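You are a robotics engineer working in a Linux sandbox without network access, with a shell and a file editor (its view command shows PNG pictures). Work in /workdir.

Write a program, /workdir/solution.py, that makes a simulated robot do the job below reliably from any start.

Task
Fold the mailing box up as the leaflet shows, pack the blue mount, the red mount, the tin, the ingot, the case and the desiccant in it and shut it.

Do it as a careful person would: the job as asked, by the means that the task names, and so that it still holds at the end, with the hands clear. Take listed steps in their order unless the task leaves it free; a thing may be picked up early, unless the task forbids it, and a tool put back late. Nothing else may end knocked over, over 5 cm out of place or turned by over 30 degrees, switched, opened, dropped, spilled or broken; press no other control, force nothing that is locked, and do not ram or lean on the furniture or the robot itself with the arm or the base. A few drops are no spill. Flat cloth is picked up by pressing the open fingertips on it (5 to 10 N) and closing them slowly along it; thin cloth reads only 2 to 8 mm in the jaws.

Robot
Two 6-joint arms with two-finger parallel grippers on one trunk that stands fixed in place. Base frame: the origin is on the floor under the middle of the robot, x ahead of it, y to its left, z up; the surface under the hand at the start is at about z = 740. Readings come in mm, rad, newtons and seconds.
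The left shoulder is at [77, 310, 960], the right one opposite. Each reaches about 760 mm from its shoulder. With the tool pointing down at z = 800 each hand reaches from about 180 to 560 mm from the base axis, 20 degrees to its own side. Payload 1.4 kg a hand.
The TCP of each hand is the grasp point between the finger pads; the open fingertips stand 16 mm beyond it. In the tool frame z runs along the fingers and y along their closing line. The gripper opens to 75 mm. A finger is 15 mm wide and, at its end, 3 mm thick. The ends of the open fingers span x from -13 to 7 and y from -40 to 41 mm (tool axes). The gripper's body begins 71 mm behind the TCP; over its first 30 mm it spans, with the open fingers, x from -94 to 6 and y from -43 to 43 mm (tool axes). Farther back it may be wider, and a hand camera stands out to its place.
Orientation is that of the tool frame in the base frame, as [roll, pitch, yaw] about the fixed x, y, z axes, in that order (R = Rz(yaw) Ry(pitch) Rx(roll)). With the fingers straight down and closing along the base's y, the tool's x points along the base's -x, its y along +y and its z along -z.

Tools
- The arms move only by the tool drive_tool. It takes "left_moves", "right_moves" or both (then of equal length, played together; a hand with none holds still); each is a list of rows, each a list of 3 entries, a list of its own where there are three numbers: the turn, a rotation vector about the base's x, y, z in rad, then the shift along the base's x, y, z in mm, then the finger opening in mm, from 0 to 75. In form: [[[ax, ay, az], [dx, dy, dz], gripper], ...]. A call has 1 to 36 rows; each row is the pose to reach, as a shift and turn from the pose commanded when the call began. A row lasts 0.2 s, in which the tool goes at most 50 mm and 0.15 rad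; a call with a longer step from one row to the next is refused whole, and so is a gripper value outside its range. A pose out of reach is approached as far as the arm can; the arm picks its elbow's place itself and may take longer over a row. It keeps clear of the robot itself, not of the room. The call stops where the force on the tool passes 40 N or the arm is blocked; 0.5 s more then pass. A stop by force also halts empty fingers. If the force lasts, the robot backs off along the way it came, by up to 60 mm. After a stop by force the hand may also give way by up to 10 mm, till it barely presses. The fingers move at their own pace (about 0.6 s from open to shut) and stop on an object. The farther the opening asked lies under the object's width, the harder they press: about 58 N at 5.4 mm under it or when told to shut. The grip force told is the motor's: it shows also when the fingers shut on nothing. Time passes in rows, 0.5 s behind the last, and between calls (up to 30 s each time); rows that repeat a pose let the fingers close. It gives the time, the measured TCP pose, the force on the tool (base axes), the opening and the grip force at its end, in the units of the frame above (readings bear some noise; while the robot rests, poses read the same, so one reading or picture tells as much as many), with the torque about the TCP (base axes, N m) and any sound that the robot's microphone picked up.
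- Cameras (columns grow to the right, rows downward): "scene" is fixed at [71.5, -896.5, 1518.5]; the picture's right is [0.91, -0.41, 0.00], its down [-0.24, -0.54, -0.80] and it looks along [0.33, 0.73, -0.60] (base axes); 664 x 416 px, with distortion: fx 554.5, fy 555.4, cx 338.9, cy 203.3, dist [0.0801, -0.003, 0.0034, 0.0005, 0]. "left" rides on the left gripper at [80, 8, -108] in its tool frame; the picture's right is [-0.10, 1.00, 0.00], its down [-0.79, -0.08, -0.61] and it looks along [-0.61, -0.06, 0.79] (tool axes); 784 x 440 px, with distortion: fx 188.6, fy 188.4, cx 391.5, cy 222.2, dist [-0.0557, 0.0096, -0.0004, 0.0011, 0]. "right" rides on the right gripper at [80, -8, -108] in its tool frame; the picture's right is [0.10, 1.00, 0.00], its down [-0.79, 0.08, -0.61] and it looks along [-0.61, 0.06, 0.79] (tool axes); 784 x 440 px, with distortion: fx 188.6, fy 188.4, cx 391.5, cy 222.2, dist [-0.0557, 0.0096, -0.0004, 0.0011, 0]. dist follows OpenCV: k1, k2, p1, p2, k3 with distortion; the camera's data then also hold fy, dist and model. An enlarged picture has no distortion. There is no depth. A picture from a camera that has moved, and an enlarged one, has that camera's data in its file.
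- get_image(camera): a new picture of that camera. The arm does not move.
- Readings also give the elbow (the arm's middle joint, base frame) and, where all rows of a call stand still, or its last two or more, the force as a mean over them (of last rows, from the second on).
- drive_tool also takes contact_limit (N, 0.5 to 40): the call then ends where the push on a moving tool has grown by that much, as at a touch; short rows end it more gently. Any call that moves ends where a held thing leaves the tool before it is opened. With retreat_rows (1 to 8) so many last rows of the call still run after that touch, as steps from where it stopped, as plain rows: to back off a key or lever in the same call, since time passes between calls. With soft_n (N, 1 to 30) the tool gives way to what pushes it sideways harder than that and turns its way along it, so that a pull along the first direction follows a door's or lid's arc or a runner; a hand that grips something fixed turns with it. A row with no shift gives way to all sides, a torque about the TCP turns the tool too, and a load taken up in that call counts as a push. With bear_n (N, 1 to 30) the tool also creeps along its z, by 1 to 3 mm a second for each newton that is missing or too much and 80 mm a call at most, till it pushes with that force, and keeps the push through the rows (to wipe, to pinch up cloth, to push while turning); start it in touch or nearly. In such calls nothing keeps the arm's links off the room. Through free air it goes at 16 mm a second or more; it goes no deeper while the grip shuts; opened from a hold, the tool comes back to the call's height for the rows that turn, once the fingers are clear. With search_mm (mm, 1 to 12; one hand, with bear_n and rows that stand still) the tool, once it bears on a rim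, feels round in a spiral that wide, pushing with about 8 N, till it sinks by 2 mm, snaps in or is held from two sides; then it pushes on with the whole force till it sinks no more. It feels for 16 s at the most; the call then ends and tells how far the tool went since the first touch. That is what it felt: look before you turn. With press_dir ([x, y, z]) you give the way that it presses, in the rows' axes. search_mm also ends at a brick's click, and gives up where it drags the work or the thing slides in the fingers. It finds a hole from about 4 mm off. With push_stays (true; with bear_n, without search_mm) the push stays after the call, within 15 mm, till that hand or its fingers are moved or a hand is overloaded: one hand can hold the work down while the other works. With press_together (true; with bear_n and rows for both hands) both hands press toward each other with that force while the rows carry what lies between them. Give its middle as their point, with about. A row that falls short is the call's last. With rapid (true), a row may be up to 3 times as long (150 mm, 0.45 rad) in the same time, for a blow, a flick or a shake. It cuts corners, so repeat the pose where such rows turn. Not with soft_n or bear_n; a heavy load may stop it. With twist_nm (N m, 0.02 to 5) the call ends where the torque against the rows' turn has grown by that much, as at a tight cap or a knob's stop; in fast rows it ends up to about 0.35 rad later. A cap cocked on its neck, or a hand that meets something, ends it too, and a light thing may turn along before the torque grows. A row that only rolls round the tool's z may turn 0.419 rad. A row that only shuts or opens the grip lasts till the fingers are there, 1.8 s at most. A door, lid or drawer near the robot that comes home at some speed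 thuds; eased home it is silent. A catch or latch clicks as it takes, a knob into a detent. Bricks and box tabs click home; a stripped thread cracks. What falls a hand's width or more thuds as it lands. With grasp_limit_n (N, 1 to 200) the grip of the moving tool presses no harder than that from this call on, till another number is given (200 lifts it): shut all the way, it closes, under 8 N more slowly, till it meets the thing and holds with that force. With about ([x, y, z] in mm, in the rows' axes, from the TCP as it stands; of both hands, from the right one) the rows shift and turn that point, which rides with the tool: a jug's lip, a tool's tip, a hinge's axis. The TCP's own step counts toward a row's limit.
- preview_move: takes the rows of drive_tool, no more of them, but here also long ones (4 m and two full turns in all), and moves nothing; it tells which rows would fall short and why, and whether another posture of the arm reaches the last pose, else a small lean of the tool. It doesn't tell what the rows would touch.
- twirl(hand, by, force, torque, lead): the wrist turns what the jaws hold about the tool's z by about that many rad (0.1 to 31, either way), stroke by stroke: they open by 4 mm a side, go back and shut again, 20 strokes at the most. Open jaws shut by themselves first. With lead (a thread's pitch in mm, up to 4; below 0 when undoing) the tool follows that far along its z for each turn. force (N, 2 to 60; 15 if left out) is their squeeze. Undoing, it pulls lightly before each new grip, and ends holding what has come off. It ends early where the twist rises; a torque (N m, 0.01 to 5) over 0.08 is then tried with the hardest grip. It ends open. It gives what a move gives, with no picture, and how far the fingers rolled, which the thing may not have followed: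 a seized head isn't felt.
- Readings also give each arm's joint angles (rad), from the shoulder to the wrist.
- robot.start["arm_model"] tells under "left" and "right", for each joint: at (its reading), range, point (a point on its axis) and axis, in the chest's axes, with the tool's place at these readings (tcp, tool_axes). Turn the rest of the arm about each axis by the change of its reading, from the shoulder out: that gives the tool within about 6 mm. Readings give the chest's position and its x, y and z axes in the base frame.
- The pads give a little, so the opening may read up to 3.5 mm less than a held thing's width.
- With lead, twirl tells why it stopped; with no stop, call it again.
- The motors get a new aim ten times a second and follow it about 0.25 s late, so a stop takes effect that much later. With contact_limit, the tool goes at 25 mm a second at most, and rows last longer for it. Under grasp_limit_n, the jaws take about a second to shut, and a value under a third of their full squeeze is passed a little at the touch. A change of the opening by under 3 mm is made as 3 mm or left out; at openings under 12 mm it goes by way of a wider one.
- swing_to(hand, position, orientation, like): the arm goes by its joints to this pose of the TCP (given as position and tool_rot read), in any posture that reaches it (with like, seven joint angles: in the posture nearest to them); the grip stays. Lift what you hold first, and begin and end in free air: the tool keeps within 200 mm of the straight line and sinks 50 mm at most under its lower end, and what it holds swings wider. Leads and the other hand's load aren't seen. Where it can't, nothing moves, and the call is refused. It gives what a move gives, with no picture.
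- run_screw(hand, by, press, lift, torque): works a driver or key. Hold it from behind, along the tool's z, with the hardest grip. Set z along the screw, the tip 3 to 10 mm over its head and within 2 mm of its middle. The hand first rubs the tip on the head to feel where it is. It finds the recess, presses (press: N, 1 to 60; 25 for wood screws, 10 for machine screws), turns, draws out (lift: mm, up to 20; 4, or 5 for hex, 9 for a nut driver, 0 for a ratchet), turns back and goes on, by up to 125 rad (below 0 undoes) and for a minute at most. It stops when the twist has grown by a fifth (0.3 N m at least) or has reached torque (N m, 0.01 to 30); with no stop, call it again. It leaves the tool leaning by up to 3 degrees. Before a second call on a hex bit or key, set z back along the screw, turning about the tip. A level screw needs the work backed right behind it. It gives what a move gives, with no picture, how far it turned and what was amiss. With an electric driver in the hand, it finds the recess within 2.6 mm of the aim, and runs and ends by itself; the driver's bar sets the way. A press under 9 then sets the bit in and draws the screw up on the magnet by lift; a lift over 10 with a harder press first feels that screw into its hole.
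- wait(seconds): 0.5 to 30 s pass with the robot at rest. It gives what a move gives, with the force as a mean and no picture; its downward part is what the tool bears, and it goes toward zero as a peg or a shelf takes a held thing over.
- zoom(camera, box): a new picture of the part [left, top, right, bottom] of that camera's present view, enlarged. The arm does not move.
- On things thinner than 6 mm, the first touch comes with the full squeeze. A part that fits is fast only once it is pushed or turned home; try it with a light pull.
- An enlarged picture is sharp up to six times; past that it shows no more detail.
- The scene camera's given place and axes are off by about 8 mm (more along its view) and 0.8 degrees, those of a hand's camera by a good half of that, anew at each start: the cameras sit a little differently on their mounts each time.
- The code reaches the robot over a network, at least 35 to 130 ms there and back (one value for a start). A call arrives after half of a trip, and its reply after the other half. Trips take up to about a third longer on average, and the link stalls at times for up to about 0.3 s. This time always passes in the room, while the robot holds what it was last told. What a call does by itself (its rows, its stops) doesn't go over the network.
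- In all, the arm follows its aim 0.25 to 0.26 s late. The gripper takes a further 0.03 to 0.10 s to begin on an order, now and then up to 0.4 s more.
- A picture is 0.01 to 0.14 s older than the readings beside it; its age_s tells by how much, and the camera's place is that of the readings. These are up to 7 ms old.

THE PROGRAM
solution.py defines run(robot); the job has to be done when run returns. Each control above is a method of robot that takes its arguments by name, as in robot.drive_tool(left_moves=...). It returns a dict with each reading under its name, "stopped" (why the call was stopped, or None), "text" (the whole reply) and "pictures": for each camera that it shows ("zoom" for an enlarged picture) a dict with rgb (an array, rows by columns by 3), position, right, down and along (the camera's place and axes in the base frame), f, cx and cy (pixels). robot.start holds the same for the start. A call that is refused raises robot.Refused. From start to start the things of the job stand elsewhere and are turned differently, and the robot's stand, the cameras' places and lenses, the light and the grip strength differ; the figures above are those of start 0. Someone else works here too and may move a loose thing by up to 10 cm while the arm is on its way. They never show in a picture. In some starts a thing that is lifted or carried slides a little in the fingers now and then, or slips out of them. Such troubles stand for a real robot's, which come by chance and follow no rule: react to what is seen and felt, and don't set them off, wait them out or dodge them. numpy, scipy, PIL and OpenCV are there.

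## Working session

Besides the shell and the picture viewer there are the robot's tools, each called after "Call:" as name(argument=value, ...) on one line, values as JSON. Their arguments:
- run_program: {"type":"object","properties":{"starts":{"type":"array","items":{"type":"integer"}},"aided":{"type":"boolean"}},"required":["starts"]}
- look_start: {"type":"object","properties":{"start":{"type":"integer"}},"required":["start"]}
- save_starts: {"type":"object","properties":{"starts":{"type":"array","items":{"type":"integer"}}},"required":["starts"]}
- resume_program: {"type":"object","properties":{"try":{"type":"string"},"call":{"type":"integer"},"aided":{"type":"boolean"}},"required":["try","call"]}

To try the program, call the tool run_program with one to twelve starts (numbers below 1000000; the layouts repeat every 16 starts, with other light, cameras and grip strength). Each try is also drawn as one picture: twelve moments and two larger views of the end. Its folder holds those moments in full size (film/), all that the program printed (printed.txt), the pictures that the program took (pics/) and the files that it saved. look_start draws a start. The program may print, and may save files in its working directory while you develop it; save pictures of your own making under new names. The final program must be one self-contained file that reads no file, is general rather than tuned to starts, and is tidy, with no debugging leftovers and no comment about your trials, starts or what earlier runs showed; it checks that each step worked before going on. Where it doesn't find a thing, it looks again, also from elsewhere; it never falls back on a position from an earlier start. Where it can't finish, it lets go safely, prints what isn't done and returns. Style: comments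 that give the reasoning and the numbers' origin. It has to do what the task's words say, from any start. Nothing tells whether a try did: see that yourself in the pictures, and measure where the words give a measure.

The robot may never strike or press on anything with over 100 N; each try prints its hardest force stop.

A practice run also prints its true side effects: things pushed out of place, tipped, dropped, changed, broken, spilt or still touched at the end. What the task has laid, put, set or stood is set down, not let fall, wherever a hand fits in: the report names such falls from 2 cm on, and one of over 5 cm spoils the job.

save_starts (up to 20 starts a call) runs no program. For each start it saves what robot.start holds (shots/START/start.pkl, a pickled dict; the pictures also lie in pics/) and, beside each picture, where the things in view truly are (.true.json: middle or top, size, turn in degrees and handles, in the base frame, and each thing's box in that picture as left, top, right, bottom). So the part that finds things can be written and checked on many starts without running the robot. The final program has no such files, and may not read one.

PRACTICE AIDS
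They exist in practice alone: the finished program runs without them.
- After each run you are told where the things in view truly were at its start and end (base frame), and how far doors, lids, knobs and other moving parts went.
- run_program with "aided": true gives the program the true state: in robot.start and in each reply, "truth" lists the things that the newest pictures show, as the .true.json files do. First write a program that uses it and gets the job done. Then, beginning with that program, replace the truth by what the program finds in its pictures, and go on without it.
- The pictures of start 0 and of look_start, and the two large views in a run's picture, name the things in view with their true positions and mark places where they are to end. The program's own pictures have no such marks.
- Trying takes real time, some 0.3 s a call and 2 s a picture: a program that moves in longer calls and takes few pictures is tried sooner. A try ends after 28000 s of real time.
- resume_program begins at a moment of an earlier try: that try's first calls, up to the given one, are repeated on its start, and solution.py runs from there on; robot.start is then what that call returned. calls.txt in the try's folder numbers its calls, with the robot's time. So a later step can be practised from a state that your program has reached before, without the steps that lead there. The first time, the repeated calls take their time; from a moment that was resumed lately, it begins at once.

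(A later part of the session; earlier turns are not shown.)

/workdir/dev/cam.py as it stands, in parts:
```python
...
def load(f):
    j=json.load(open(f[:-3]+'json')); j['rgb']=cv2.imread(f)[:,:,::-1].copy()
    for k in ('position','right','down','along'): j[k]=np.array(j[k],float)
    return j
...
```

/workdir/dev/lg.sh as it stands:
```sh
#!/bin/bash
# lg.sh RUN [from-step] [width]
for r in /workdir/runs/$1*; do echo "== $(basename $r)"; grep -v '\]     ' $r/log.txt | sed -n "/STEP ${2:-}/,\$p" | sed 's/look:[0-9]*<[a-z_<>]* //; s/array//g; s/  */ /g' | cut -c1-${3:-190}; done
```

Call:
run_program(starts=[1,6,8,14], aided=true)

```text
start 1: the program ran to its end; ended at 437 s after 220 calls; force stops 1, the hardest at 40 N; side effects: none; picture: runs/063_start1/film.png
truly, at the start (base frame, mm): mailing box middle [362.0, 145.0, 741.0], turned 48.0 degrees; blue mount middle [217.0, -164.0, 749.0], turned -102.0 degrees; mailing box inside top [361.0, 147.0, 743.0], turned 48.0 degrees; red mount middle [294.0, -301.0, 749.0], turned 141.0 degrees; tin middle [303.0, -103.0, 750.0], turned -49.0 degrees; ingot middle [486.0, -218.0, 748.0], turned 88.0 degrees; case middle [384.0, -219.0, 749.0], turned -167.0 degrees; desiccant middle [413.0, -160.0, 751.0], turned -86.0 degrees; mailing box left side middle [282.0, 55.0, 741.0], turned to 0.0 degrees (shut 90.0, open 0.0); mailing box left back ear middle [200.0, 128.0, 741.0], turned to 0.0 degrees (shut 90.0, open 0.0); mailing box left front ear middle [366.0, -19.0, 741.0], turned to -0.0 degrees (shut 90.0, open 0.0); mailing box back wall middle [279.0, 219.0, 741.0], turned to -0.0 degrees (shut 90.0, open 0.0); mailing box front wall middle [445.0, 72.0, 741.0], turned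 to -0.0 degrees (shut 90.0, open 0.0); mailing box wall top middle [465.0, 54.0, 741.0], turned to -0.0 degrees (shut 90.0, open 0.0); mailing box inner wall middle [485.0, 36.0, 741.0], turned to -0.0 degrees (shut 90.0, open 0.0); mailing box left lid wing middle [124.0, 208.0, 741.0], turned to 0.0 degrees (shut 90.0, open 0.0)
truly, at the end (base frame, mm): mailing box middle [389.0, 137.0, 742.0], turned -1.0 degrees; blue mount middle [217.0, -164.0, 749.0], turned -102.0 degrees; mailing box inside top [389.0, 139.0, 743.0], turned -1.0 degrees; red mount middle [294.0, -301.0, 749.0], turned 141.0 degrees; tin middle [389.0, -308.0, 750.0], turned -96.0 degrees; ingot middle [486.0, -218.0, 748.0], turned 88.0 degrees; case middle [384.0, -219.0, 749.0], turned -167.0 degrees; desiccant middle [413.0, -160.0, 751.0], turned -86.0 degrees; mailing box right side middle [487.0, 136.0, 766.0], turned to 85.6 degrees (shut 90.0, open 0.0); mailing box right front ear middle [457.0, 50.0, 768.0], turned to 83.7 degrees (shut 90.0, open 0.0); mailing box right back ear middle [493.0, 246.0, 765.0], turned to -10.1 degrees (shut 90.0, open 0.0); mailing box back wall middle [390.0, 248.0, 742.0], turned to -0.1 degrees (shut 90.0, open 0.0); mailing box left side middle [291.0, 138.0, 766.0], turned to 85.9 degrees (shut 90.0, open 0.0); mailing box front wall middle [388.0, 29.0, 752.0], turned to 24.8 degrees (shut 90.0, open 0.0); mailing box left front ear middle [319.0, 52.0, 768.0], turned to 84.9 degrees (shut 90.0, open 0.0); mailing box wall top middle [387.0, 4.0, 763.0], turned to 1.3 degrees (shut 90.0, open 0.0)
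truly, parts that move: mailing box left side turns from 90 (shut) to 0 (open) degrees: 0 at the start, 0 to 146.3 on the way, 85.9 at the end; mailing box left back ear turns from 90 (shut) to 0 (open) degrees: 0 at the start, -23.6 to 0.4 on the way, -9 at the end; mailing box left front ear turns from 90 (shut) to 0 (open) degrees: -0 at the start, -23.3 to 145.4 on the way, 84.9 at the end; mailing box back wall turns from 90 (shut) to 0 (open) degrees: -0 at the start, -2 to 0.4 on the way, -0.1 at the end; mailing box front wall turns from 90 (shut) to 0 (open) degrees: -0 at the start, -1.1 to 49.5 on the way, 24.8 at the end; mailing box wall top turns from 90 (shut) to 0 (open) degrees: -0 at the start, -0.1 to 3 on the way, 1.3 at the end; mailing box inner wall turns from 90 (shut) to 0 (open) degrees: -0 at the start, -0 to 1.5 on the way, 1.4 at the end; mailing box left lid wing turns from 90 (shut) to 0 (open) degrees: 0 at the start, 0 to 0.4 on the way, 0.3 at the end

start 6: the program ran to its end; ended at 425 s after 251 calls; force stops 1, the hardest at 40 N; side effects: none; picture: runs/063_start6/film.png
truly, at the start (base frame, mm): mailing box middle [342.0, 243.0, 741.0], turned -33.0 degrees; blue mount middle [241.0, -19.0, 749.0], turned -110.0 degrees; mailing box inside top [342.0, 244.0, 743.0], turned -33.0 degrees; red mount middle [312.0, -42.0, 749.0], turned 84.0 degrees; tin middle [237.0, -99.0, 750.0], turned 5.0 degrees; ingot middle [394.0, 32.0, 748.0], turned 66.0 degrees; case middle [579.0, -141.0, 749.0], turned 2.0 degrees; desiccant middle [353.0, -104.0, 751.0], turned 85.0 degrees; mailing box front wall middle [281.0, 150.0, 741.0], turned to -0.0 degrees (shut 90.0, open 0.0); mailing box wall top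 middle [266.0, 127.0, 741.0], turned to -0.0 degrees (shut 90.0, open 0.0); mailing box right side middle [443.0, 177.0, 741.0], turned to 0.0 degrees (shut 90.0, open 0.0); mailing box inner wall middle [252.0, 104.0, 741.0], turned to -0.0 degrees (shut 90.0, open 0.0); mailing box left side middle [240.0, 308.0, 741.0], turned to -0.0 degrees (shut 90.0, open 0.0); mailing box right front ear middle [382.0, 83.0, 741.0], turned to 0.0 degrees (shut 90.0, open 0.0); mailing box back wall middle [402.0, 335.0, 741.0], turned to 0.0 degrees (shut 90.0, open 0.0); mailing box left front ear middle [179.0, 214.0, 741.0], turned to -0.0 degrees (shut 90.0, open 0.0)
truly, at the end (base frame, mm): mailing box middle [299.0, 305.0, 741.0], turned -42.0 degrees; blue mount middle [472.0, -215.0, 749.0], turned 171.0 degrees; mailing box inside top [300.0, 306.0, 743.0], turned -42.0 degrees; red mount middle [327.0, -193.0, 749.0], turned 60.0 degrees; tin middle [237.0, -99.0, 750.0], turned 5.0 degrees; ingot middle [397.0, -225.0, 748.0], turned -78.0 degrees; case middle [579.0, -141.0, 749.0], turned 2.0 degrees; desiccant middle [413.0, -152.0, 751.0], turned 78.0 degrees; mailing box right back ear middle [461.0, 307.0, 748.0], turned to 0.2 degrees (shut 90.0, open 0.0); mailing box back wall middle [373.0, 388.0, 741.0], turned to 0.0 degrees (shut 90.0, open 0.0); mailing box right side middle [388.0, 225.0, 748.0], turned to 15.4 degrees (shut 90.0, open 0.0); mailing box lid middle [443.0, 466.0, 741.0], turned to -0.0 degrees (shut 90.0, open 0.0); mailing box right lid wing middle [528.0, 394.0, 742.0], turned to 1.3 degrees (shut 90.0, open 0.0); mailing box left back ear middle [283.0, 468.0, 742.0], turned to 0.2 degrees (shut 90.0, open 0.0); mailing box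 left side middle [209.0, 386.0, 742.0], turned to 0.3 degrees (shut 90.0, open 0.0); mailing box right front ear middle [313.0, 142.0, 748.0], turned to 0.1 degrees (shut 90.0, open 0.0)
truly, parts that move: mailing box front wall turns from 90 (shut) to 0 (open) degrees: -0 at the start, -0 to 0.8 on the way, 0.4 at the end; mailing box wall top turns from 90 (shut) to 0 (open) degrees: -0 at the start, -0.1 to -0 on the way, -0.1 at the end; mailing box right side turns from 90 (shut) to 0 (open) degrees: 0 at the start, 0 to 42.7 on the way, 15.4 at the end; mailing box inner wall turns from 90 (shut) to 0 (open) degrees: -0 at the start, -0 to -0 on the way, -0 at the end; mailing box left side turns from 90 (shut) to 0 (open) degrees: -0 at the start, -0 to 0.3 on the way, 0.3 at the end; mailing box right front ear turns from 90 (shut) to 0 (open) degrees: 0 at the start, 0 to 0.1 on the way, 0.1 at the end; mailing box back wall turns from 90 (shut) to 0 (open) degrees: 0 at the start, 0 to 1.5 on the way, 0 at the end; mailing box left front ear turns from 90 (shut) to 0 (open) degrees: -0 at the start, -0 to 0.1 on the way, 0.1 at the end

start 8: the program ran to its end; ended at 724 s after 391 calls; force stops 3, the hardest at 40 N; side effects: none; picture: runs/063_start8/film.png
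truly, at the start (base frame, mm): mailing box middle [442.0, 260.0, 741.0], turned 6.0 degrees; blue mount middle [461.0, -214.0, 749.0], turned -122.0 degrees; mailing box inside top [442.0, 261.0, 743.0], turned 6.0 degrees; red mount middle [297.0, -22.0, 749.0], turned 44.0 degrees; tin middle [362.0, -301.0, 750.0], turned 99.0 degrees; ingot middle [477.0, 10.0, 748.0], turned -9.0 degrees; case middle [476.0, -122.0, 749.0], turned 105.0 degrees; desiccant middle [613.0, -97.0, 751.0], turned -170.0 degrees; mailing box left front ear middle [334.0, 135.0, 741.0], turned to -0.0 degrees (shut 90.0, open 0.0); mailing box wall top middle [456.0, 122.0, 741.0], turned to -0.0 degrees (shut 90.0, open 0.0); mailing box front wall middle [453.0, 149.0, 741.0], turned to -0.0 degrees (shut 90.0, open 0.0); mailing box inner wall middle [459.0, 95.0, 741.0], turned to 0.0 degrees (shut 90.0, open 0.0); mailing box left side middle [322.0, 247.0, 741.0], turned to 0.0 degrees (shut 90.0, open 0.0); mailing box left back ear middle [311.0, 357.0, 741.0], turned to 0.0 degrees (shut 90.0, open 0.0); mailing box right front ear middle [573.0, 160.0, 741.0], turned to -0.0 degrees (shut 90.0, open 0.0); mailing box back wall middle [431.0, 370.0, 741.0], turned to -0.0 degrees (shut 90.0, open 0.0)
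truly, at the end (base frame, mm): mailing box middle [429.0, 185.0, 741.0], turned 0.0 degrees; blue mount middle [461.0, -214.0, 749.0], turned -122.0 degrees; mailing box inside top [429.0, 186.0, 743.0], turned 0.0 degrees; red mount middle [322.0, -216.0, 749.0], turned 2.0 degrees; tin middle [362.0, -301.0, 750.0], turned 99.0 degrees; ingot middle [516.0, -283.0, 748.0], turned -88.0 degrees; case middle [394.0, -158.0, 749.0], turned 117.0 degrees; desiccant middle [613.0, -97.0, 751.0], turned -170.0 degrees; mailing box right side middle [527.0, 184.0, 766.0], turned to 86.4 degrees (shut 90.0, open 0.0); mailing box right back ear middle [533.0, 294.0, 765.0], turned to -11.9 degrees (shut 90.0, open 0.0); mailing box right front ear middle [533.0, 73.0, 765.0], turned to -11.7 degrees (shut 90.0, open 0.0); mailing box back wall middle [430.0, 295.0, 742.0], turned to 0.2 degrees (shut 90.0, open 0.0); mailing box front wall middle [429.0, 74.0, 742.0], turned to 0.2 degrees (shut 90.0, open 0.0); mailing box wall top middle [429.0, 46.0, 742.0], turned to -0.0 degrees (shut 90.0, open 0.0); mailing box left side middle [309.0, 185.0, 742.0], turned to 0.1 degrees (shut 90.0, open 0.0); mailing box inner wall middle [429.0, 20.0, 742.0], turned to -0.0 degrees (shut 90.0, open 0.0)
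truly, parts that move: mailing box left front ear turns from 90 (shut) to 0 (open) degrees: -0 at the start, -0 to 0.3 on the way, 0.3 at the end; mailing box wall top turns from 90 (shut) to 0 (open) degrees: -0 at the start, -0.1 to -0 on the way, -0 at the end; mailing box front wall turns from 90 (shut) to 0 (open) degrees: -0 at the start, -0 to 0.6 on the way, 0.2 at the end; mailing box inner wall turns from 90 (shut) to 0 (open) degrees: 0 at the start, 0 to 0 on the way, -0 at the end; mailing box left side turns from 90 (shut) to 0 (open) degrees: 0 at the start, 0 to 0.7 on the way, 0.1 at the end; mailing box left back ear turns from 90 (shut) to 0 (open) degrees: 0 at the start, 0 to 0.8 on the way, 0.7 at the end; mailing box right front ear turns from 90 (shut) to 0 (open) degrees: -0 at the start, -27.8 to 1.1 on the way, -11.7 at the end; mailing box back wall turns from 90 (shut) to 0 (open) degrees: -0 at the start, -0.3 to 1.5 on the way, 0.2 at the end

start 14: the program ran to its end; ended at 448 s after 228 calls; force stops 0; side effects: none; picture: runs/063_start14/film.png
truly, at the start (base frame, mm): mailing box middle [496.0, 235.0, 741.0], turned -31.0 degrees; blue mount middle [510.0, -25.0, 749.0], turned -134.0 degrees; mailing box inside top [496.0, 236.0, 743.0], turned -31.0 degrees; red mount middle [560.0, -333.0, 749.0], turned 117.0 degrees; tin middle [453.0, -270.0, 750.0], turned -53.0 degrees; ingot middle [656.0, -184.0, 748.0], turned 14.0 degrees; case middle [621.0, -110.0, 749.0], turned 127.0 degrees; desiccant middle [366.0, -188.0, 751.0], turned 14.0 degrees; mailing box left front ear middle [335.0, 199.0, 741.0], turned to -0.0 degrees (shut 90.0, open 0.0); mailing box inner wall middle [412.0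, 93.0, 741.0], turned to 0.0 degrees (shut 90.0, open 0.0); mailing box wall top middle [425.0, 116.0, 741.0], turned to -0.0 degrees (shut 90.0, open 0.0); mailing box front wall middle [439.0, 139.0, 741.0], turned to -0.0 degrees (shut 90.0, open 0.0); mailing box left side middle [392.0, 296.0, 741.0], turned to 0.0 degrees (shut 90.0, open 0.0); mailing box right front ear middle [542.0, 77.0, 741.0], turned to -0.0 degrees (shut 90.0, open 0.0); mailing box right side middle [600.0, 173.0, 741.0], turned to 0.0 degrees (shut 90.0, open 0.0); mailing box left back ear middle [448.0, 391.0, 741.0], turned to 0.0 degrees (shut 90.0, open 0.0)
truly, at the end (base frame, mm): mailing box middle [336.0, 358.0, 741.0], turned -61.0 degrees; blue mount middle [469.0, -158.0, 749.0], turned -144.0 degrees; mailing box inside top [337.0, 359.0, 743.0], turned -61.0 degrees; red mount middle [560.0, -333.0, 749.0], turned 117.0 degrees; tin middle [453.0, -270.0, 750.0], turned -53.0 degrees; ingot middle [656.0, -184.0, 748.0], turned 14.0 degrees; case middle [621.0, -110.0, 749.0], turned 127.0 degrees; desiccant middle [366.0, -188.0, 751.0], turned 14.0 degrees; mailing box back wall middle [433.0, 412.0, 742.0], turned to 0.1 degrees (shut 90.0, open 0.0); mailing box right back ear middle [491.0, 307.0, 746.0], turned to 1.1 degrees (shut 90.0, open 0.0); mailing box right side middle [395.0, 253.0, 746.0], turned to 10.4 degrees (shut 90.0, open 0.0); mailing box left back ear middle [373.0, 517.0, 742.0], turned to 0.0 degrees (shut 90.0, open 0.0); mailing box lid middle [525.0, 464.0, 742.0], turned to -0.1 degrees (shut 90.0, open 0.0); mailing box left side middle [277.0, 463.0, 742.0], turned to 0.1 degrees (shut 90.0, open 0.0); mailing box front wall middle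 [239.0, 304.0, 742.0], turned to 0.1 degrees (shut 90.0, open 0.0); mailing box right lid wing middle [581.0, 369.0, 742.0], turned to 1.4 degrees (shut 90.0, open 0.0)
truly, parts that move: mailing box left front ear turns from 90 (shut) to 0 (open) degrees: -0 at the start, -0.2 to -0 on the way, -0.2 at the end; mailing box inner wall turns from 90 (shut) to 0 (open) degrees: 0 at the start, 0 to 0 on the way, -0 at the end; mailing box wall top turns from 90 (shut) to 0 (open) degrees: -0 at the start, -0 to -0 on the way, -0 at the end; mailing box front wall turns from 90 (shut) to 0 (open) degrees: -0 at the start, -0 to 0.4 on the way, 0.1 at the end; mailing box left side turns from 90 (shut) to 0 (open) degrees: 0 at the start, 0 to 0.2 on the way, 0.1 at the end; mailing box right front ear turns from 90 (shut) to 0 (open) degrees: -0 at the start, -0 to 1.4 on the way, 0.9 at the end; mailing box right side turns from 90 (shut) to 0 (open) degrees: 0 at the start, 0 to 13.2 on the way, 10.4 at the end; mailing box left back ear turns from 90 (shut) to 0 (open) degrees: 0 at the start, 0 to 0.1 on the way, 0 at the end
```

```bash
cd /workdir && dev/lg.sh 063 fold_far_side 170 | grep -v '^.*FORK' | sed 's/LOOK True//; s/moved//'
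```

```text
== 063_start1
[78 124s] STEP fold_far_side cpu 9
[80 126s]  [368.6 143.5 48.5]  [-0.5 -1.6 -0.1] err [ 6.6 -1.5 0.5] ev [202. 202.] {} 0.1s
[91 150s]  [360.5 132.9 47.3]  [ -8.1 -10.6 -1.2] err [ 6.5 -3.1 0.3] ev [188. 188.] {'far side': (4, 5.7)} 0.2s
[102 173s]  [361. 134.6 47. ]  [ 0.4 1.7 -0.3] err [ 6. -3.4 0. ] ev [179. 179.] {'far side': (19, 22.1), 'far front ear': (3, 0.0), 'far back ear': (3, 0.1
[113 198s]  [360. 133.4 46.7]  [-0.9 -1.2 -0.3] err [ 6. -3.6 -0.3] ev [177.3 179. ] {'far side': (25, 34.2), 'far front ear': (6, 0.0), 'far back ear': (5,
[126 231s]  [420.3 186.7 0.6]  [ 0.3 -0.3 0.6] err [ 6.3 -2.3 0.6] ev [215. 215.] {'far side': (86, 85.9)} 0.2s
[126 231s] STEP fold_near_side cpu 10
[131 240s] LETGO Failed('the left hand stopped: stopped in row 1 (left hand): the force on the tool passed its limit at 40 N (the readings are from after the stop); the c
[137 246s]  [417.8 186.9 0.5]  [-2.4 0.1 -0.1] err [ 4.8 -3.1 0.5] ev [219.6 220. ] {'near side': (10, 0.6)} 0.2s
[149 274s]  [419.6 186.5 0.9]  [ 1.8 -0.3 0.4] err [ 4.6 -3.5 -0.1] ev [220.2 221. ] {'near side': (19, 4.6)} 0.2s
[161 302s]  [419.3 187.4 0.8]  [-0.3 0.9 -0.1] err [ 5.3 -2.6 -0.2] ev [219.7 220. ] {'near side': (27, 19.1)} 0.2s
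[174 335s]  [380.5 155.6 -0.7]  [ 0.5 -10.4 -0.7] err [ 3.5 -3.4 0.3] ev [227.3 228. ] {'near side': (91, 85.6), 'near back ear': (0, -9.1)} 0.2s
[174 335s] STEP fold_front_ears cpu 12
[190 371s]  [372.8 154.8 0.4]  [-7.7 -0.8 1.1] err [ 3.8 -3.2 -0.6] ev [231.4 232. ] {'near side': (92, 85.1), 'near front ear': (86, 84.9), 'near back ear'
[206 409s]  [375.4 155.9 -0.2]  [ 2.6 1. -0.6] err [ 4.4 -2.1 -0.2] ev [234.2 250. ] {'near side': (92, 85.0), 'near back ear': (0, -9.0), 'far front ear': 
[206 409s] STEP crease_front_wall cpu 13
[220 437s]  [393.8 134.5 -0.5]  [-6.2 -0.5 -0.5] err [ 4.8 -2.5 0.5] ev [220.7 225. ] {'front wall': (25, 24.8), 'near side': (94, 85.9)} 0.1s
[220 437s] STEP fold_front_wall cpu 13
[220 437s] DONE
== 063_start14
[78 125s] STEP fold_far_side cpu 12
[80 128s]  [493.9 238.3 -30.5]  [-1.9 0. -0.1] err [-2.1 3.3 0.5] ev [197. 197.] {} 0.1s
[87 139s]  [442.1 234.6 -34.3]  [60.3 -3.8 -3.7] err [ 0.1 1.6 -0.3] ev [277. 277.] {'far side': (-1, 0.1)} 0.5s
[94 149s]  [408.9 236.5 -36.4]  [26.5 1.9 -2.2] err [-0.1 3.5 -0.4] ev [257. 257.] {'far side': (-1, 0.1)} 0.2s
[101 158s]  [390.7 236.5 -37.3]  [ 6.6 0. -0.9] err [-0.3 2.5 -0.3] ev [252. 252.] {'far side': (-1, 0.1)} 0.2s
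[112 186s]  [383.7 244.3 -38.6]  [-7. 7.8 -1.3] err [-0.3 3.3 -0.6] ev [230. 230.] {'far side': (2, 2.3)} 0.2s
[119 208s] LETGO Failed('the left hand stopped: stopped in row 18 (left hand): the arm was blocked (hand on something outside); the commanded pose is now the measured one
[124 215s]  [382.3 245.2 -38.9]  [-1.4 0.9 -0.3] err [0.3 3.2 0.1] ev [231. 231.] {'far side': (13, 13.2)} 0.2s
[131 237s] LETGO Failed('the left hand stopped: stopped in row 18 (left hand): the arm was blocked (hand on something outside); the commanded pose is now the measured one
[136 244s]  [381.5 246.2 -38.6]  [-0.8 1. 0.3] err [0.5 3.2 0.4] ev [248. 248.] {'far side': (10, 10.1)} 0.2s
[143 265s] LETGO Failed('the left hand stopped: stopped in row 18 (left hand): the arm was blocked (hand on something outside); the commanded pose is now the measured one
[148 273s]  [373.9 256.4 -40.7]  [-7.6 10.2 -2.1] err [-0.1 2.4 0.3] ev [244. 244.] {'far side': (10, 10.1)} 0.2s
[155 293s] LETGO Failed('the left hand stopped: stopped in row 18 (left hand): the arm was blocked (hand on something outside); the commanded pose is now the measured one
[160 300s]  [369.2 266.1 -42. ]  [-4.7 9.7 -1.3] err [ 0.2 3.1 -0. ] ev [244. 244.] {'far side': (10, 10.0)} 0.2s
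[167 320s] LETGO Failed('the left hand stopped: stopped in row 18 (left hand): the arm was blocked (hand on something outside); the commanded pose is now the measured one
[172 328s]  [365.2 274.7 -43.5]  [-4. 8.6 -1.5] err [ 0.2 2.7 -0.5] ev [244. 244.] {'far side': (10, 10.1)} 0.2s
[179 348s] LETGO Failed('the left hand stopped: stopped in row 18 (left hand): the arm was blocked (hand on something outside); the commanded pose is now the measured one
[184 355s]  [358.6 284.7 -44.9]  [-6.5 9.9 -1.4] err [-0.4 1.7 0.1] ev [244. 244.] {'far side': (10, 10.1)} 0.1s
[191 376s] LETGO Failed('the left hand stopped: stopped in row 18 (left hand): the arm was blocked (hand on something outside); the commanded pose is now the measured one
[196 383s]  [353.8 295.1 -45.3]  [-4.9 10.5 -0.4] err [-0.2 3.1 -0.3] ev [246. 246.] {'far side': (10, 10.1)} 0.2s
[203 403s] LETGO Failed('the left hand stopped: stopped in row 18 (left hand): the arm was blocked (hand on something outside); the commanded pose is now the measured one
[208 410s]  [349.5 302.9 -46.1]  [-4.2 7.7 -0.8] err [-0.5 2.9 -0.1] ev [249. 249.] {'far side': (10, 10.1)} 0.2s
[219 438s]  [335.3 361.1 -60.8]  [-14.2 58.3 -14.7] err [-0.7 3.1 0.2] ev [203. 203.] {'far side': (8, 10.4)} 0.2s
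[227 447s]  [335.7 359.8 -60.9]  [-17. -1.3 -0.1] err [-0.3 1.8 0.1] ev [210. 210.] {'far side': (10, 10.4)} 0.2s
[227 447s] FAILED Failed('the far side is not up') run:81 fold_far_side:1444 repeat:1248
== 063_start6
[117 180s] STEP fold_far_side cpu 15
[119 182s]  [342.1 240.8 -33.4]  [-0.1 0.1 -0. ] err [ 1.1 -2.2 -0.4] ev [233. 233.] {} 0.1s
[130 209s]  [337.2 245.2 -34.3]  [-4.9 4.4 -0.9] err [ 1.2 -1.8 -0.3] ev [229. 229.] {'far side': (0, 1.1)} 0.2s
[141 238s]  [325.6 256.6 -36.1]  [-11.7 11.4 -1.8] err [-0.4 -0.4 -0.1] ev [205. 205.] {'far side': (12, 13.9)} 0.2s
[152 266s]  [315.7 265.2 -37.7]  [-9.9 8.6 -1.6] err [-0.3 -1.8 -0.7] ev [207. 207.] {'far side': (17, 19.9), 'far front ear': (3, -0.0)} 0.2s
[159 285s] LETGO Failed('the left hand stopped: stopped in row 11 (left hand): the force on the tool passed its limit at 40 N (the readings are from after the stop); the 
[164 292s]  [317.7 268.2 -38.7]  [ 2.1 3. -1. ] err [-0.3 -1.8 -0.7] ev [211. 211.] {'far side': (23, 25.3), 'far front ear': (4, 0.0)} 0.2s
[168 301s] LETGO Failed('no card is in the fingers') ['act:1441', 'stand_up:1372', 'scoop:1351', 'clamp:1292']
[173 309s]  [309. 284.3 -40.7]  [-8.8 16. -2. ] err [-0. -0.7 -0.7] ev [222. 222.] {'far side': (16, 17.2), 'far front ear': (4, 0.1)} 0.2s
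[180 330s] LETGO Failed('the left hand stopped: stopped in row 18 (left hand): the arm was blocked (hand on something outside); the commanded pose is now the measured one
[185 338s]  [307.6 292.3 -41.8]  [-1.4 8. -1.1] err [-0.4 -0.7 -0.8] ev [210. 210.] {'far side': (24, 26.2), 'far front ear': (5, 0.1)} 0.2s
[193 348s]  [308. 292.8 -41.8]  [-15.9 0.5 0. ] err [-1. -0.2 -0.8] ev [223. 223.] {'far side': (24, 26.2), 'far front ear': (5, 0.1)} 0.2s
[197 358s] LETGO Failed('no card is in the fingers') ['act:1441', 'stand_up:1372', 'scoop:1351', 'clamp:1292']
[202 365s]  [298.9 304.3 -42.4]  [-9.1 11.5 -0.6] err [-0.1 -0.7 -0.4] ev [222. 222.] {'far side': (14, 15.4), 'far front ear': (4, 0.1)} 0.1s
[210 375s]  [299.3 303.6 -42.4]  [-25.3 -0.7 -0.1] err [ 0.3 -1.4 -0.4] ev [216. 216.] {'far side': (15, 15.4), 'far front ear': (5, 0.1)} 0.1s
[218 385s]  [298.6 304.1 -42.4]  [-26. 0.5 0.1] err [-0.4 -0.9 -0.4] ev [216. 216.] {'far side': (15, 15.4), 'far front ear': (6, 0.1)} 0.2s
[226 395s]  [299.3 303.1 -42.5]  [-25.3 -1. -0.1] err [ 0.3 -1.9 -0.5] ev [214. 214.] {'far side': (15, 15.4), 'far front ear': (6, 0.1)} 0.1s
[234 405s]  [298.6 304.2 -42.4]  [-26.1 1.1 0. ] err [-0.4 -0.8 -0.4] ev [216. 216.] {'far side': (15, 15.4), 'far front ear': (6, 0.1)} 0.2s
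[242 415s]  [299.2 303.6 -42.4]  [-25.5 -0.6 0.1] err [ 0.2 -1.4 -0.4] ev [214. 214.] {'far side': (15, 15.4), 'far front ear': (6, 0.1)} 0.2s
[250 424s]  [299.5 303.5 -42.4]  [-25.1 -0.1 -0. ] err [ 0.5 -1.5 -0.4] ev [215. 215.] {'far side': (15, 15.4), 'far front ear': (6, 0.1)} 0.2s
[250 424s] FAILED Failed('the far side is not up') run:81 fold_far_side:1444 repeat:1248
== 063_start8
[124 198s] STEP fold_far_side cpu 14
[126 200s]  [425.8 261.1 6.4]  [-0.3 0.5 0. ] err [-16.2 1.1 0.4] ev [209. 209.] {} 0.1s
[133 209s]  [407.1 259. 4.7]  [20.5 -2.1 -1.7] err [-15.9 -0. -0.3] ev [217. 217.] {'far side': (0, 0.0)} 0.2s
[140 217s]  [398.3 259.5 4.3]  [12.6 0.6 -0.4] err [-16.7 -0.5 0.3] ev [215. 215.] {'far side': (0, 0.0)} 0.2s
[151 244s]  [384.2 259.4 2.8]  [-14.1 -0.1 -1.5] err [-15.8 0.4 -0.2] ev [198. 198.] {'far side': (4, 3.0)} 0.2s
[162 270s]  [372.5 258.4 1.6]  [-11.7 -1.1 -1.2] err [-16.5 -0.6 0.6] ev [200. 200.] {'far side': (4, 3.7)} 0.2s
[173 297s]  [361.1 259.6 0.3]  [-11.4 1.2 -1.3] err [-17.9 0.6 0.3] ev [200. 200.] {'far side': (4, 4.3)} 0.2s
[184 324s]  [346.1 260.3 -1.5]  [-15. 0.7 -1.8] err [-17.9 0.3 0.5] ev [180. 180.] {'far side': (11, 10.9)} 0.2s
[191 342s] LETGO Failed('the left hand stopped: stopped in row 9 (left hand): the force on the tool passed its limit at 40 N (the readings are from after the stop); the c
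[196 348s]  [346.7 259.9 -1.2]  [ 0.6 -0.4 0.3] err [-18.3 -1.1 0.8] ev [194. 194.] {'far side': (13, 14.4)} 0.2s
[203 368s] LETGO Failed('the left hand stopped: stopped in row 18 (left hand): the arm was blocked (hand on something outside); the commanded pose is now the measured one
[208 374s]  [343.1 261.2 -1.4]  [-3.6 1.3 -0.1] err [-17.9 -0.8 0.6] ev [208. 208.] {'far side': (10, 11.1)} 0.2s
[215 394s] LETGO Failed('the left hand stopped: stopped in row 18 (left hand): the arm was blocked (hand on something outside); the commanded pose is now the measured one
[220 401s]  [340.7 262.8 -1.7]  [-2.4 1.6 -0.4] err [-17.3 -1.2 0.3] ev [211. 211.] {'far side': (10, 10.9)} 0.2s
[227 420s] LETGO Failed('the left hand stopped: stopped in row 18 (left hand): the arm was blocked (hand on something outside); the commanded pose is now the measured one
[232 427s]  [335.2 264.6 -2.3]  [-5.5 1.8 -0.6] err [-17.8 -0.4 0.7] ev [206. 206.] {'far side': (10, 10.9)} 0.2s
[237 439s] LETGO Failed('the left hand stopped: stopped in row 2 (left hand): the force on the tool passed its limit at 40 N (the readings are from after the stop); the c
[242 445s]  [345.2 262.8 -0.7]  [10. -1.8 1.6] err [-16.8 -0.2 0.3] ev [211. 211.] {'far side': (10, 11.0)} 0.2s
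[253 472s]  [334.5 265.6 -2.3]  [-10.7 2.8 -1.5] err [-18.5 1.6 -0.3] ev [178. 178.] {'far side': (19, 19.9)} 0.2s
[264 499s]  [325.2 265.7 -3.7]  [-9.4 0.2 -1.4] err [-17.8 -0.3 -0.7] ev [181. 181.] {'far side': (25, 26.1), 'far front ear': (4, 0.9)} 0.2s
[277 531s]  [410. 191.3 0.7]  [-10. 4.3 0.7] err [-16. 0.3 0.7] ev [204. 204.] {'far side': (86, 86.5)} 0.2s
[277 531s] STEP fold_near_side cpu 18
[282 540s] LETGO Failed('the left hand stopped: stopped in row 1 (left hand): the force on the tool passed its limit at 40 N (the readings are from after the stop); the c
[288 547s]  [409.5 190.4 0.8]  [-0.5 -0.9 0.2] err [-17.5 -0.6 0.8] ev [218.6 219. ] {'near side': (4, 0.2)} 0.2s
[300 574s]  [406. 191.1 0.5]  [-3.5 0.7 -0.3] err [-16. 1.1 0.5] ev [217.9 218. ] {'near side': (13, 0.1)} 0.1s
[312 601s]  [402.2 189.3 0.2]  [-3.8 -1.8 -0.3] err [-16.8 0.3 0.2] ev [217.7 218. ] {'near side': (22, 0.7)} 0.2s
[316 610s] LETGO Failed('no card is in the fingers') ['act:1450', 'stand_up:1372', 'scoop:1351', 'clamp:1292']
[322 617s]  [399.4 189.1 -0.3]  [-2.8 -0.2 -0.6] err [-16.6 2.1 0.7] ev [208.8 209. ] {'near side': (22, -0.0)} 0.2s
[326 625s] LETGO Failed('no card is in the fingers') ['act:1450', 'stand_up:1372', 'scoop:1351', 'clamp:1292']
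[332 632s]  [397.4 188.1 -0.5]  [-2. -1.1 -0.1] err [-17.6 2.1 0.5] ev [209. 209.] {'near side': (22, 0.1)} 0.2s
[336 641s] LETGO Failed('no card is in the fingers') ['act:1450', 'stand_up:1372', 'scoop:1351', 'clamp:1292']
[342 648s]  [396.4 187.8 -0.7]  [-1.1 -0.3 -0.3] err [-17.6 1.8 0.3] ev [209.8 210. ] {'near side': (22, 0.1)} 0.2s
[346 656s] LETGO Failed('no card is in the fingers') ['act:1450', 'stand_up:1372', 'scoop:1351', 'clamp:1292']
[352 664s]  [396.1 186.6 -0.6]  [-0.3 -1.2 0.2] err [-17.9 0.6 0.4] ev [213. 213.] {'near side': (22, 0.1)} 0.2s
[356 672s] LETGO Failed('no card is in the fingers') ['act:1450', 'stand_up:1372', 'scoop:1351', 'clamp:1292']
[362 679s]  [395.6 186. -0.9]  [-0.5 -0.7 -0.3] err [-17.4 1. 0.1] ev [211.9 212. ] {'near side': (22, 0.1)} 0.2s
[366 688s] LETGO Failed('no card is in the fingers') ['act:1450', 'stand_up:1372', 'scoop:1351', 'clamp:1292']
[372 694s]  [393.3 185.8 -0.9]  [-2.3 -0.2 -0.1] err [-18.7 0.8 0.1] ev [209.8 210. ] {'near side': (22, 0.1)} 0.2s
[380 708s]  [415.2 184.1 0.4]  [-4.8 -2.9 0.4] err [-15.8 -0.9 0.4] ev [212.5 213. ] {'near side': (22, 0.1)} 0.1s
[384 716s] LETGO Failed('no card is in the fingers') ['act:1450', 'stand_up:1372', 'scoop:1351', 'clamp:1292']
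[390 724s]  [412.8 186. -0. ]  [-2.3 1.9 -0.4] err [-16.2 1. -0. ] ev [208.7 209. ] {'near side': (22, 0.1)} 0.2s
[390 724s] FAILED Failed('the near side is not up') run:81 fold_near_side:1452 repeat:1248
```

```bash
cd /workdir && f(){ awk -v a=$2 -v b=$3 '{n=substr($1,2)+0} n>=a&&n<=b' runs/$1/log.txt | grep '\]     ' | sed 's/  */ /g; s/<stand_up//' | cut -c1-${4:-175}; }; f 063_start14 102 120 330; echo; f 063_start8 141 150; f 063_start8 188 191 230;  f 063_start8 280 282 230; echo; f 063_start1 92 100
```

```text
[102 163s] fork:1317 l tip [113.5 12.2 34.1] lag [0.1 2.2 2.7] o 74.6 F [3.9, -0.3, -0.7] m 14 
[103 163s] fork:1317 l tip [114.2 12. 23.7] lag [0.8 2. 3.3] o 74.6 F [1.7, -0.7, 1.9] m 14 
[104 164s] fork:1318 l tip [114.8 11.8 3.9] lag [1.3 1.8 3.6] o 74.2 F [-1.0, 1.3, 4.6] m 14 
[105 166s] fork:1319 l tip [114.9 8.7 -0.7] lag [ 1.4 -1.3 -1.1] o 73.9 F [-5.3, 2.9, 23.9] m 14 
[106 174s] fork:1322 l tip [120.2 9.5 -1.1] lag [ 6.8 -0.5 -1.5] o 59.1 F [-0.4, 0.4, 22.6] m 15 
[107 174s] fork:1322 l tip [120.2 9.5 -1.1] lag [ 6.8 -0.5 -1.5] o 59.1 F [-1.5, 1.1, 22.6] m 15 
[108 178s] fork:1326 l tip [85.9 5.5 -2.9] lag [-23.7 -4.5 -20.7] o 0.0 F [-0.3, 0.3, 18.5] m 12 
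[109 180s] fork:1328 l tip [115.1 9.9 24.3] lag [31.2 -0.1 21.3] o 74.2 F [1.0, -3.2, 4.2] m 10 
[110 181s] fork:1329 l tip [83.2 10.2 48.4] lag [-0.7 0.2 -4.6] o 74.6 F [-5.9, 2.6, -0.3] m 10 
[111 186s] look:872<repeat l tip [ 40.3 48.6 185.3] lag [ 0.5 -1.7 0.3] o 74.6 F [-11.4, 1.3, -3.4] m 20 
[113 191s] fork:1317 l tip [112.7 14.3 36.9] lag [-0.7 4.3 4.5] o 74.6 F [7.4, -3.6, -1.1] m 12 
[114 192s] fork:1317 l tip [113. 11.7 25.2] lag [-0.4 1.7 3.5] o 74.6 F [0.6, 0.5, 1.9] m 12 
[115 193s] fork:1318 l tip [112.7 10.5 3.2] lag [-0.7 0.5 2.8] o 74.6 F [-4.3, 2.1, 3.6] m 12 
[116 195s] fork:1319 l tip [113.3 7.6 -0. ] lag [-0.1 -2.4 -0.4] o 73.9 F [-3.1, 0.7, 23.9] m 13 
[117 202s] fork:1322 l tip [118.5 9.6 -1.2] lag [ 5.1 -0.4 -1.6] o 58.4 F [-3.4, 1.5, 22.9] m 13 
[118 203s] fork:1322 l tip [118.5 9.6 -1.2] lag [ 5.1 -0.4 -1.6] o 58.4 F [-3.9, 1.0, 23.0] m 13 
[119 208s] fork:1326 l tip [103.3 9.3 7.9] lag [-6.2 -0.7 -9.7] o 0.0 F [2.4, -0.2, -0.5] m 10 stopped in row 18 (left hand): the arm was blocked (hand on something outside); the commanded pose is now the measured one stops so far: 1 stopped in row 18 (left hand): the arm was blocked (hand on something outside); the commanded po
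[120 208s] film {'far side': 13.2} [383.0, 240.0, 741.0] -39.0

[141 221s] fork:1317 l tip [113.7 12. 35.8] lag [0.3 2. 3.9] o 75.0 F [-13.2, 2.2, 0.7] m 29 
[142 222s] fork:1317 l tip [115. 12.2 24.5] lag [1.6 2.2 4. ] o 75.0 F [0.5, 0.1, 1.4] m 31 
[143 223s] fork:1318 l tip [113.4 12.1 3.5] lag [-0. 2.1 3.1] o 75.0 F [-4.9, 1.7, 3.3] m 34 
[144 225s] fork:1319 l tip [113.7 11.6 -2.5] lag [ 0.3 1.6 -2.9] o 74.5 F [-4.8, 0.3, 21.9] m 35 
[145 232s] fork:1322 l tip [120. 11.9 -3.7] lag [ 6.5 1.9 -4.1] o 55.1 F [-2.4, 2.0, 21.5] m 36 
[146 233s] fork:1322 l tip [120. 11.9 -3.7] lag [ 6.5 1.9 -4.1] o 55.1 F [-1.0, 0.6, 21.7] m 36 
[147 237s] fork:1326 l tip [85.8 13.2 -4.2] lag [-24. 3.2 -21. ] o 0.5 F [0.7, -1.0, 18.8] m 41 
[148 239s] fork:1328 l tip [114.2 10.6 24.4] lag [28. 0.6 21.2] o 74.5 F [4.1, -1.1, 7.3] m 40 
[149 240s] fork:1329 l tip [86.3 9.3 52.4] lag [ 0.1 -0.7 -0.7] o 75.0 F [-1.4, 0.1, -2.0] m 41 
[150 244s] look:872<repeat l tip [ 50.9 16.2 182.6] lag [ 1. -0. -2.4] o 75.0 F [11.4, -1.5, 2.1] m 25 
[188 332s] fork:1319 l tip [113.7 10.1 -2. ] lag [ 1.3 0.1 -2.3] o 74.5 F [-0.4, 0.1, 23.3] m 37 
[189 339s] fork:1322 l tip [119.5 9.7 -2.9] lag [ 7. -0.3 -3.3] o 54.9 F [1.0, -0.5, 21.4] m 37 
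[190 340s] fork:1322 l tip [119.5 9.7 -2.9] lag [ 7. -0.3 -3.3] o 54.9 F [0.9, -0.5, 21.2] m 37 
[191 342s] fork:1326 l tip [124.1 11.8 18.4] lag [15.3 1.8 1.7] o 43.4 F [-0.7, 0.4, 2.2] m 37 stopped in row 9 (left hand): the force on the tool passed its limit at 40 N (the readings are from after the stop); the commanded pose
[280 537s] fork:1318 l tip [-120.6 8.9 -0.8] lag [-7.2 -1.1 -1.1] o 74.5 F [-2.6, 0.3, 13.2] m 38 stops so far: 5, the hardest at 40 N
[281 539s] fork:1319 l tip [-128.4 10.7 -6.6] lag [-15. 0.7 -7. ] o 74.6 F [-0.5, -1.6, 29.9] m 38 stops so far: 5, the hardest at 40 N
[282 540s] fork:1322 l tip [-112.5 9.8 0.9] lag [ 1. -0.2 0.5] o 66.5 F [1.6, -1.3, 3.4] m 39 stopped in row 1 (left hand): the force on the tool passed its limit at 40 N (the readings are from after the stop); the commanded pose 

[92 152s] fork:1317 l tip [113.5 8.9 37.6] lag [ 0.3 -1.1 3.8] o 74.9 F [0.6, -0.1, 2.0] m 36 
[93 153s] fork:1317 l tip [113.3 9.4 26.5] lag [-0. -0.6 2.6] o 74.9 F [-4.4, 0.5, 2.9] m 38 
[94 155s] fork:1318 l tip [114.5 9.2 0.5] lag [ 1.2 -0.8 0.1] o 74.9 F [-1.7, -0.2, 2.6] m 42 
[95 156s] fork:1319 l tip [117.3 10.4 -2.4] lag [ 4. 0.4 -2.8] o 74.2 F [-2.7, -0.4, 22.5] m 43 
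[96 163s] fork:1322 l tip [116.7 9. -1.8] lag [ 3.4 -1. -2.2] o 64.8 F [0.0, -0.9, 22.3] m 43 
[97 164s] fork:1322 l tip [116.7 9. -1.8] lag [ 3.4 -1. -2.2] o 64.8 F [-1.3, -0.6, 20.8] m 43 
[98 168s] fork:1326 l tip [106.4 9.5 13.4] lag [-2.6 -0.5 -5.8] o 58.3 F [2.5, -0.3, 21.2] m 60 
[99 170s] fork:1328 l tip [113.7 8.3 21.3] lag [ 7.5 -1.7 3.7] o 74.2 F [3.1, -0.2, 3.2] m 57 
[100 171s] fork:1329 l tip [106.7 11.5 56.9] lag [-2.4 1.5 -3.7] o 74.5 F [-4.1, 1.8, -0.4] m 46 
```

```bash
cd /workdir && cat > dev/mv.sh <<'E'
#!/bin/bash
awk -v a=$2 -v b=$3 '{n=substr($1,2)+0} n>=a&&n<=b' /workdir/runs/$1/log.txt | grep '\]     ' | sed 's/  */ /g; s/<stand_up//; s/<act//; s/stops so far.*//' | cut -c1-${4:-150}
E
chmod +x dev/mv.sh; dev/mv.sh 063_start8 278 279; dev/mv.sh 063_start8 289 298; echo;  dev/mv.sh 063_start1 127 131; dev/mv.sh 063_start1 138 147;  dev/mv.sh 063_start1 150 159; echo; dev/mv.sh 063_start6 165 168; python3 - <<'E'
import pickle,numpy as np
for k in range(16):
    p=pickle.load(open(f'/workdir/shots/{k}/start.pkl','rb'))['pictures']['scene'];print(np.round(p['position']).astype(int).tolist(),end=' ')
E
```

```text
[278 534s] fork:1317 l tip [-119.6 8.9 67.4] lag [ -6.1 -1.1 -10.5] o 74.6 F [5.8, -4.4, -0.8] m 44 
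[279 536s] fork:1317 l tip [-117.5 7.3 12.1] lag [-4.1 -2.8 -8.3] o 74.6 F [-1.4, 0.5, 3.9] m 39 
[289 550s] fork:1317 l tip [-128. 12.2 69.8] lag [-14.7 2.2 -8.1] o 75.0 F [4.0, -2.2, -0.5] m 44 
[290 551s] fork:1317 l tip [-126.3 11.2 18.7] lag [-13. 1.2 -5.4] o 75.0 F [1.3, 0.0, 4.3] m 39 
[291 553s] fork:1318 l tip [-129.3 12.5 0.5] lag [-16. 2.5 0.1] o 74.6 F [-2.7, 0.8, 11.8] m 38 
[292 555s] fork:1319 l tip [-137.2 14.7 -5.2] lag [-24. 4.7 -5.5] o 75.0 F [-5.2, -1.8, 31.9] m 39 
[293 562s] fork:1322 l tip [-128. 12.9 -6. ] lag [-14.7 2.9 -6.4] o 52.0 F [1.7, -2.5, 27.3] m 39 
[294 563s] fork:1322 l tip [-128. 12.9 -6. ] lag [-14.7 2.9 -6.4] o 52.0 F [2.3, -1.3, 27.7] m 39 
[295 567s] fork:1326 l tip [-98.6 7.2 -1.5] lag [ 11.2 -2.8 -17.5] o 0.0 F [5.1, -0.6, 20.9] m 32 
[296 568s] fork:1328 l tip [-125.3 9.8 24.8] lag [-38. -0.2 21.8] o 74.1 F [-2.5, -2.2, 12.1] m 18 
[297 570s] fork:1329 l tip [-101.3 12.2 44.8] lag [-13.9 2.2 -8.2] o 75.0 F [8.9, -1.4, -3.2] m 36 
[298 571s] look:872<repeat l tip [-102.2 12.1 68.3] lag [-14.8 2.1 -9.6] o 75.0 F [0.1, -0.9, -2.9] m 31 

[127 234s] fork:1317 l tip [-114. 9.3 76.5] lag [-0.5 -0.7 -1.4] o 74.9 F [5.9, -3.3, -1.0] m 47 
[128 236s] fork:1317 l tip [-113.1 9.3 21.9] lag [ 0.3 -0.7 1.5] o 74.9 F [-2.6, 1.3, 2.5] m 42 
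[129 237s] fork:1318 l tip [-116.9 10.3 0.1] lag [-3.5 0.3 -0.3] o 74.9 F [0.6, -0.1, 1.9] m 41 
[130 239s] fork:1319 l tip [-122.7 9.4 -2.2] lag [-9.3 -0.6 -2.6] o 74.2 F [4.2, 0.1, 19.7] m 41 
[131 240s] fork:1322 l tip [-113.4 11.1 1.4] lag [0.1 1.1 1. ] o 69.5 F [2.1, -1.5, -0.9] m 42 stopped in row 1 (left hand): the force on the tool pas
[138 250s] fork:1317 l tip [-120.7 8.9 73.5] lag [-8.1 -1.1 -4.4] o 74.9 F [5.7, -3.2, -1.2] m 46 
[139 252s] fork:1317 l tip [-119.5 7. 27.4] lag [-6.9 -3. -1.5] o 74.9 F [0.3, 0.4, 2.2] m 42 
[140 253s] fork:1318 l tip [-122.8 7.4 0.1] lag [-10.2 -2.6 -0.3] o 74.9 F [-1.9, 2.6, 6.3] m 41 
[141 255s] fork:1319 l tip [-129.4 10.2 -4.6] lag [-16.7 0.2 -5. ] o 74.9 F [-2.0, -0.1, 27.8] m 40 
[142 262s] fork:1322 l tip [-123.2 8.7 -3.2] lag [-10.6 -1.3 -3.6] o 58.3 F [0.5, 1.2, 26.6] m 41 
[143 263s] fork:1322 l tip [-123.2 8.7 -3.2] lag [-10.6 -1.3 -3.6] o 58.3 F [0.0, 0.3, 25.8] m 41 
[144 267s] fork:1326 l tip [-91.8 2.6 -0.1] lag [ 17. -7.4 -17.7] o 0.0 F [0.9, 1.0, 18.1] m 26 
[145 269s] fork:1328 l tip [-118.6 4.9 24.1] lag [-35. -5.1 21.1] o 74.2 F [-4.4, -2.2, 9.5] m 12 
[146 270s] fork:1329 l tip [-93. 8. 48.5] lag [-9.4 -2. -4.5] o 74.9 F [8.1, -2.9, -1.9] m 30 
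[147 271s] look:872<repeat l tip [-93.8 7.9 73.8] lag [-10.2 -2.1 -4.1] o 74.9 F [0.6, -0.1, -2.6] m 25 
[150 278s] fork:1317 l tip [-120.3 8.1 74.7] lag [-9.5 -1.9 -3.2] o 74.9 F [6.3, -3.1, -1.0] m 47 
[151 279s] fork:1317 l tip [-118.4 7.2 36. ] lag [-7.6 -2.8 -0.1] o 74.9 F [0.4, 1.1, 3.0] m 44 
[152 280s] fork:1318 l tip [-121. 9.2 0. ] lag [-10.2 -0.8 -0.4] o 74.9 F [-0.5, -0.9, 4.2] m 42 
[153 282s] fork:1319 l tip [-126. 10.5 -3. ] lag [-15.2 0.5 -3.4] o 74.9 F [-0.6, -0.3, 25.2] m 42 
[154 290s] fork:1322 l tip [-120.1 9.4 -2.1] lag [-9.3 -0.6 -2.5] o 60.1 F [0.9, 1.1, 25.1] m 42 
[155 290s] fork:1322 l tip [-120.1 9.4 -2.1] lag [-9.3 -0.6 -2.5] o 60.1 F [0.8, 0.5, 24.1] m 42 
[156 295s] fork:1326 l tip [-109.4 6.4 13.8] lag [-2.6 -3.6 -4.3] o 55.8 F [-1.8, 0.2, 24.1] m 21 
[157 296s] fork:1328 l tip [-117.9 7.9 22.8] lag [-12.9 -2.1 5.8] o 74.5 F [-1.6, -0.6, 5.1] m 18 
[158 297s] fork:1329 l tip [-116.5 7.3 56.4] lag [-8.7 -2.7 -3.8] o 74.9 F [0.3, 0.4, -2.4] m 30 
[159 298s] look:872<repeat l tip [-117.1 6.9 73.6] lag [-9.3 -3.1 -4.3] o 74.9 F [4.5, -1.2, -3.7] m 27 

[165 297s] scoop:1345 l tip [107.6 14.7 44.3] lag [-11.3 -5.2 -5.2] o 59.2 F [0.4, 0.8, 0.7] m 10 
[166 298s] scoop:1345 l tip [105.4 14. 32.1] lag [-13.4 -6. -5.2] o 59.2 F [0.9, -0.7, 0.8] m 10 
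[167 299s] scoop:1346 l tip [109.7 14.7 3.1] lag [-9.2 -5.3 0.1] o 59.2 F [-8.0, 2.6, 8.9] m 10 
[168 301s] scoop:1351 l tip [95.4 12.9 13.1] lag [ -9.1 -7.1 -11.4] o 0.0 F [2.0, -1.0, -1.8] m 9 
[72, -896, 1518] [119, -177, 1766] [125, 710, 1444] [198, -633, 1706] [109, 1390, 1916] [12, 854, 1446] [82, 738, 1632] [59, 688, 1394] [142, 928, 1376] [-19, 210, 2119] [146, 818, 1434] [135, 546, 1611] [-16, 1079, 1544] [-38, 660, 1440] [169, 883, 1400] [192, 885, 1408] 
```

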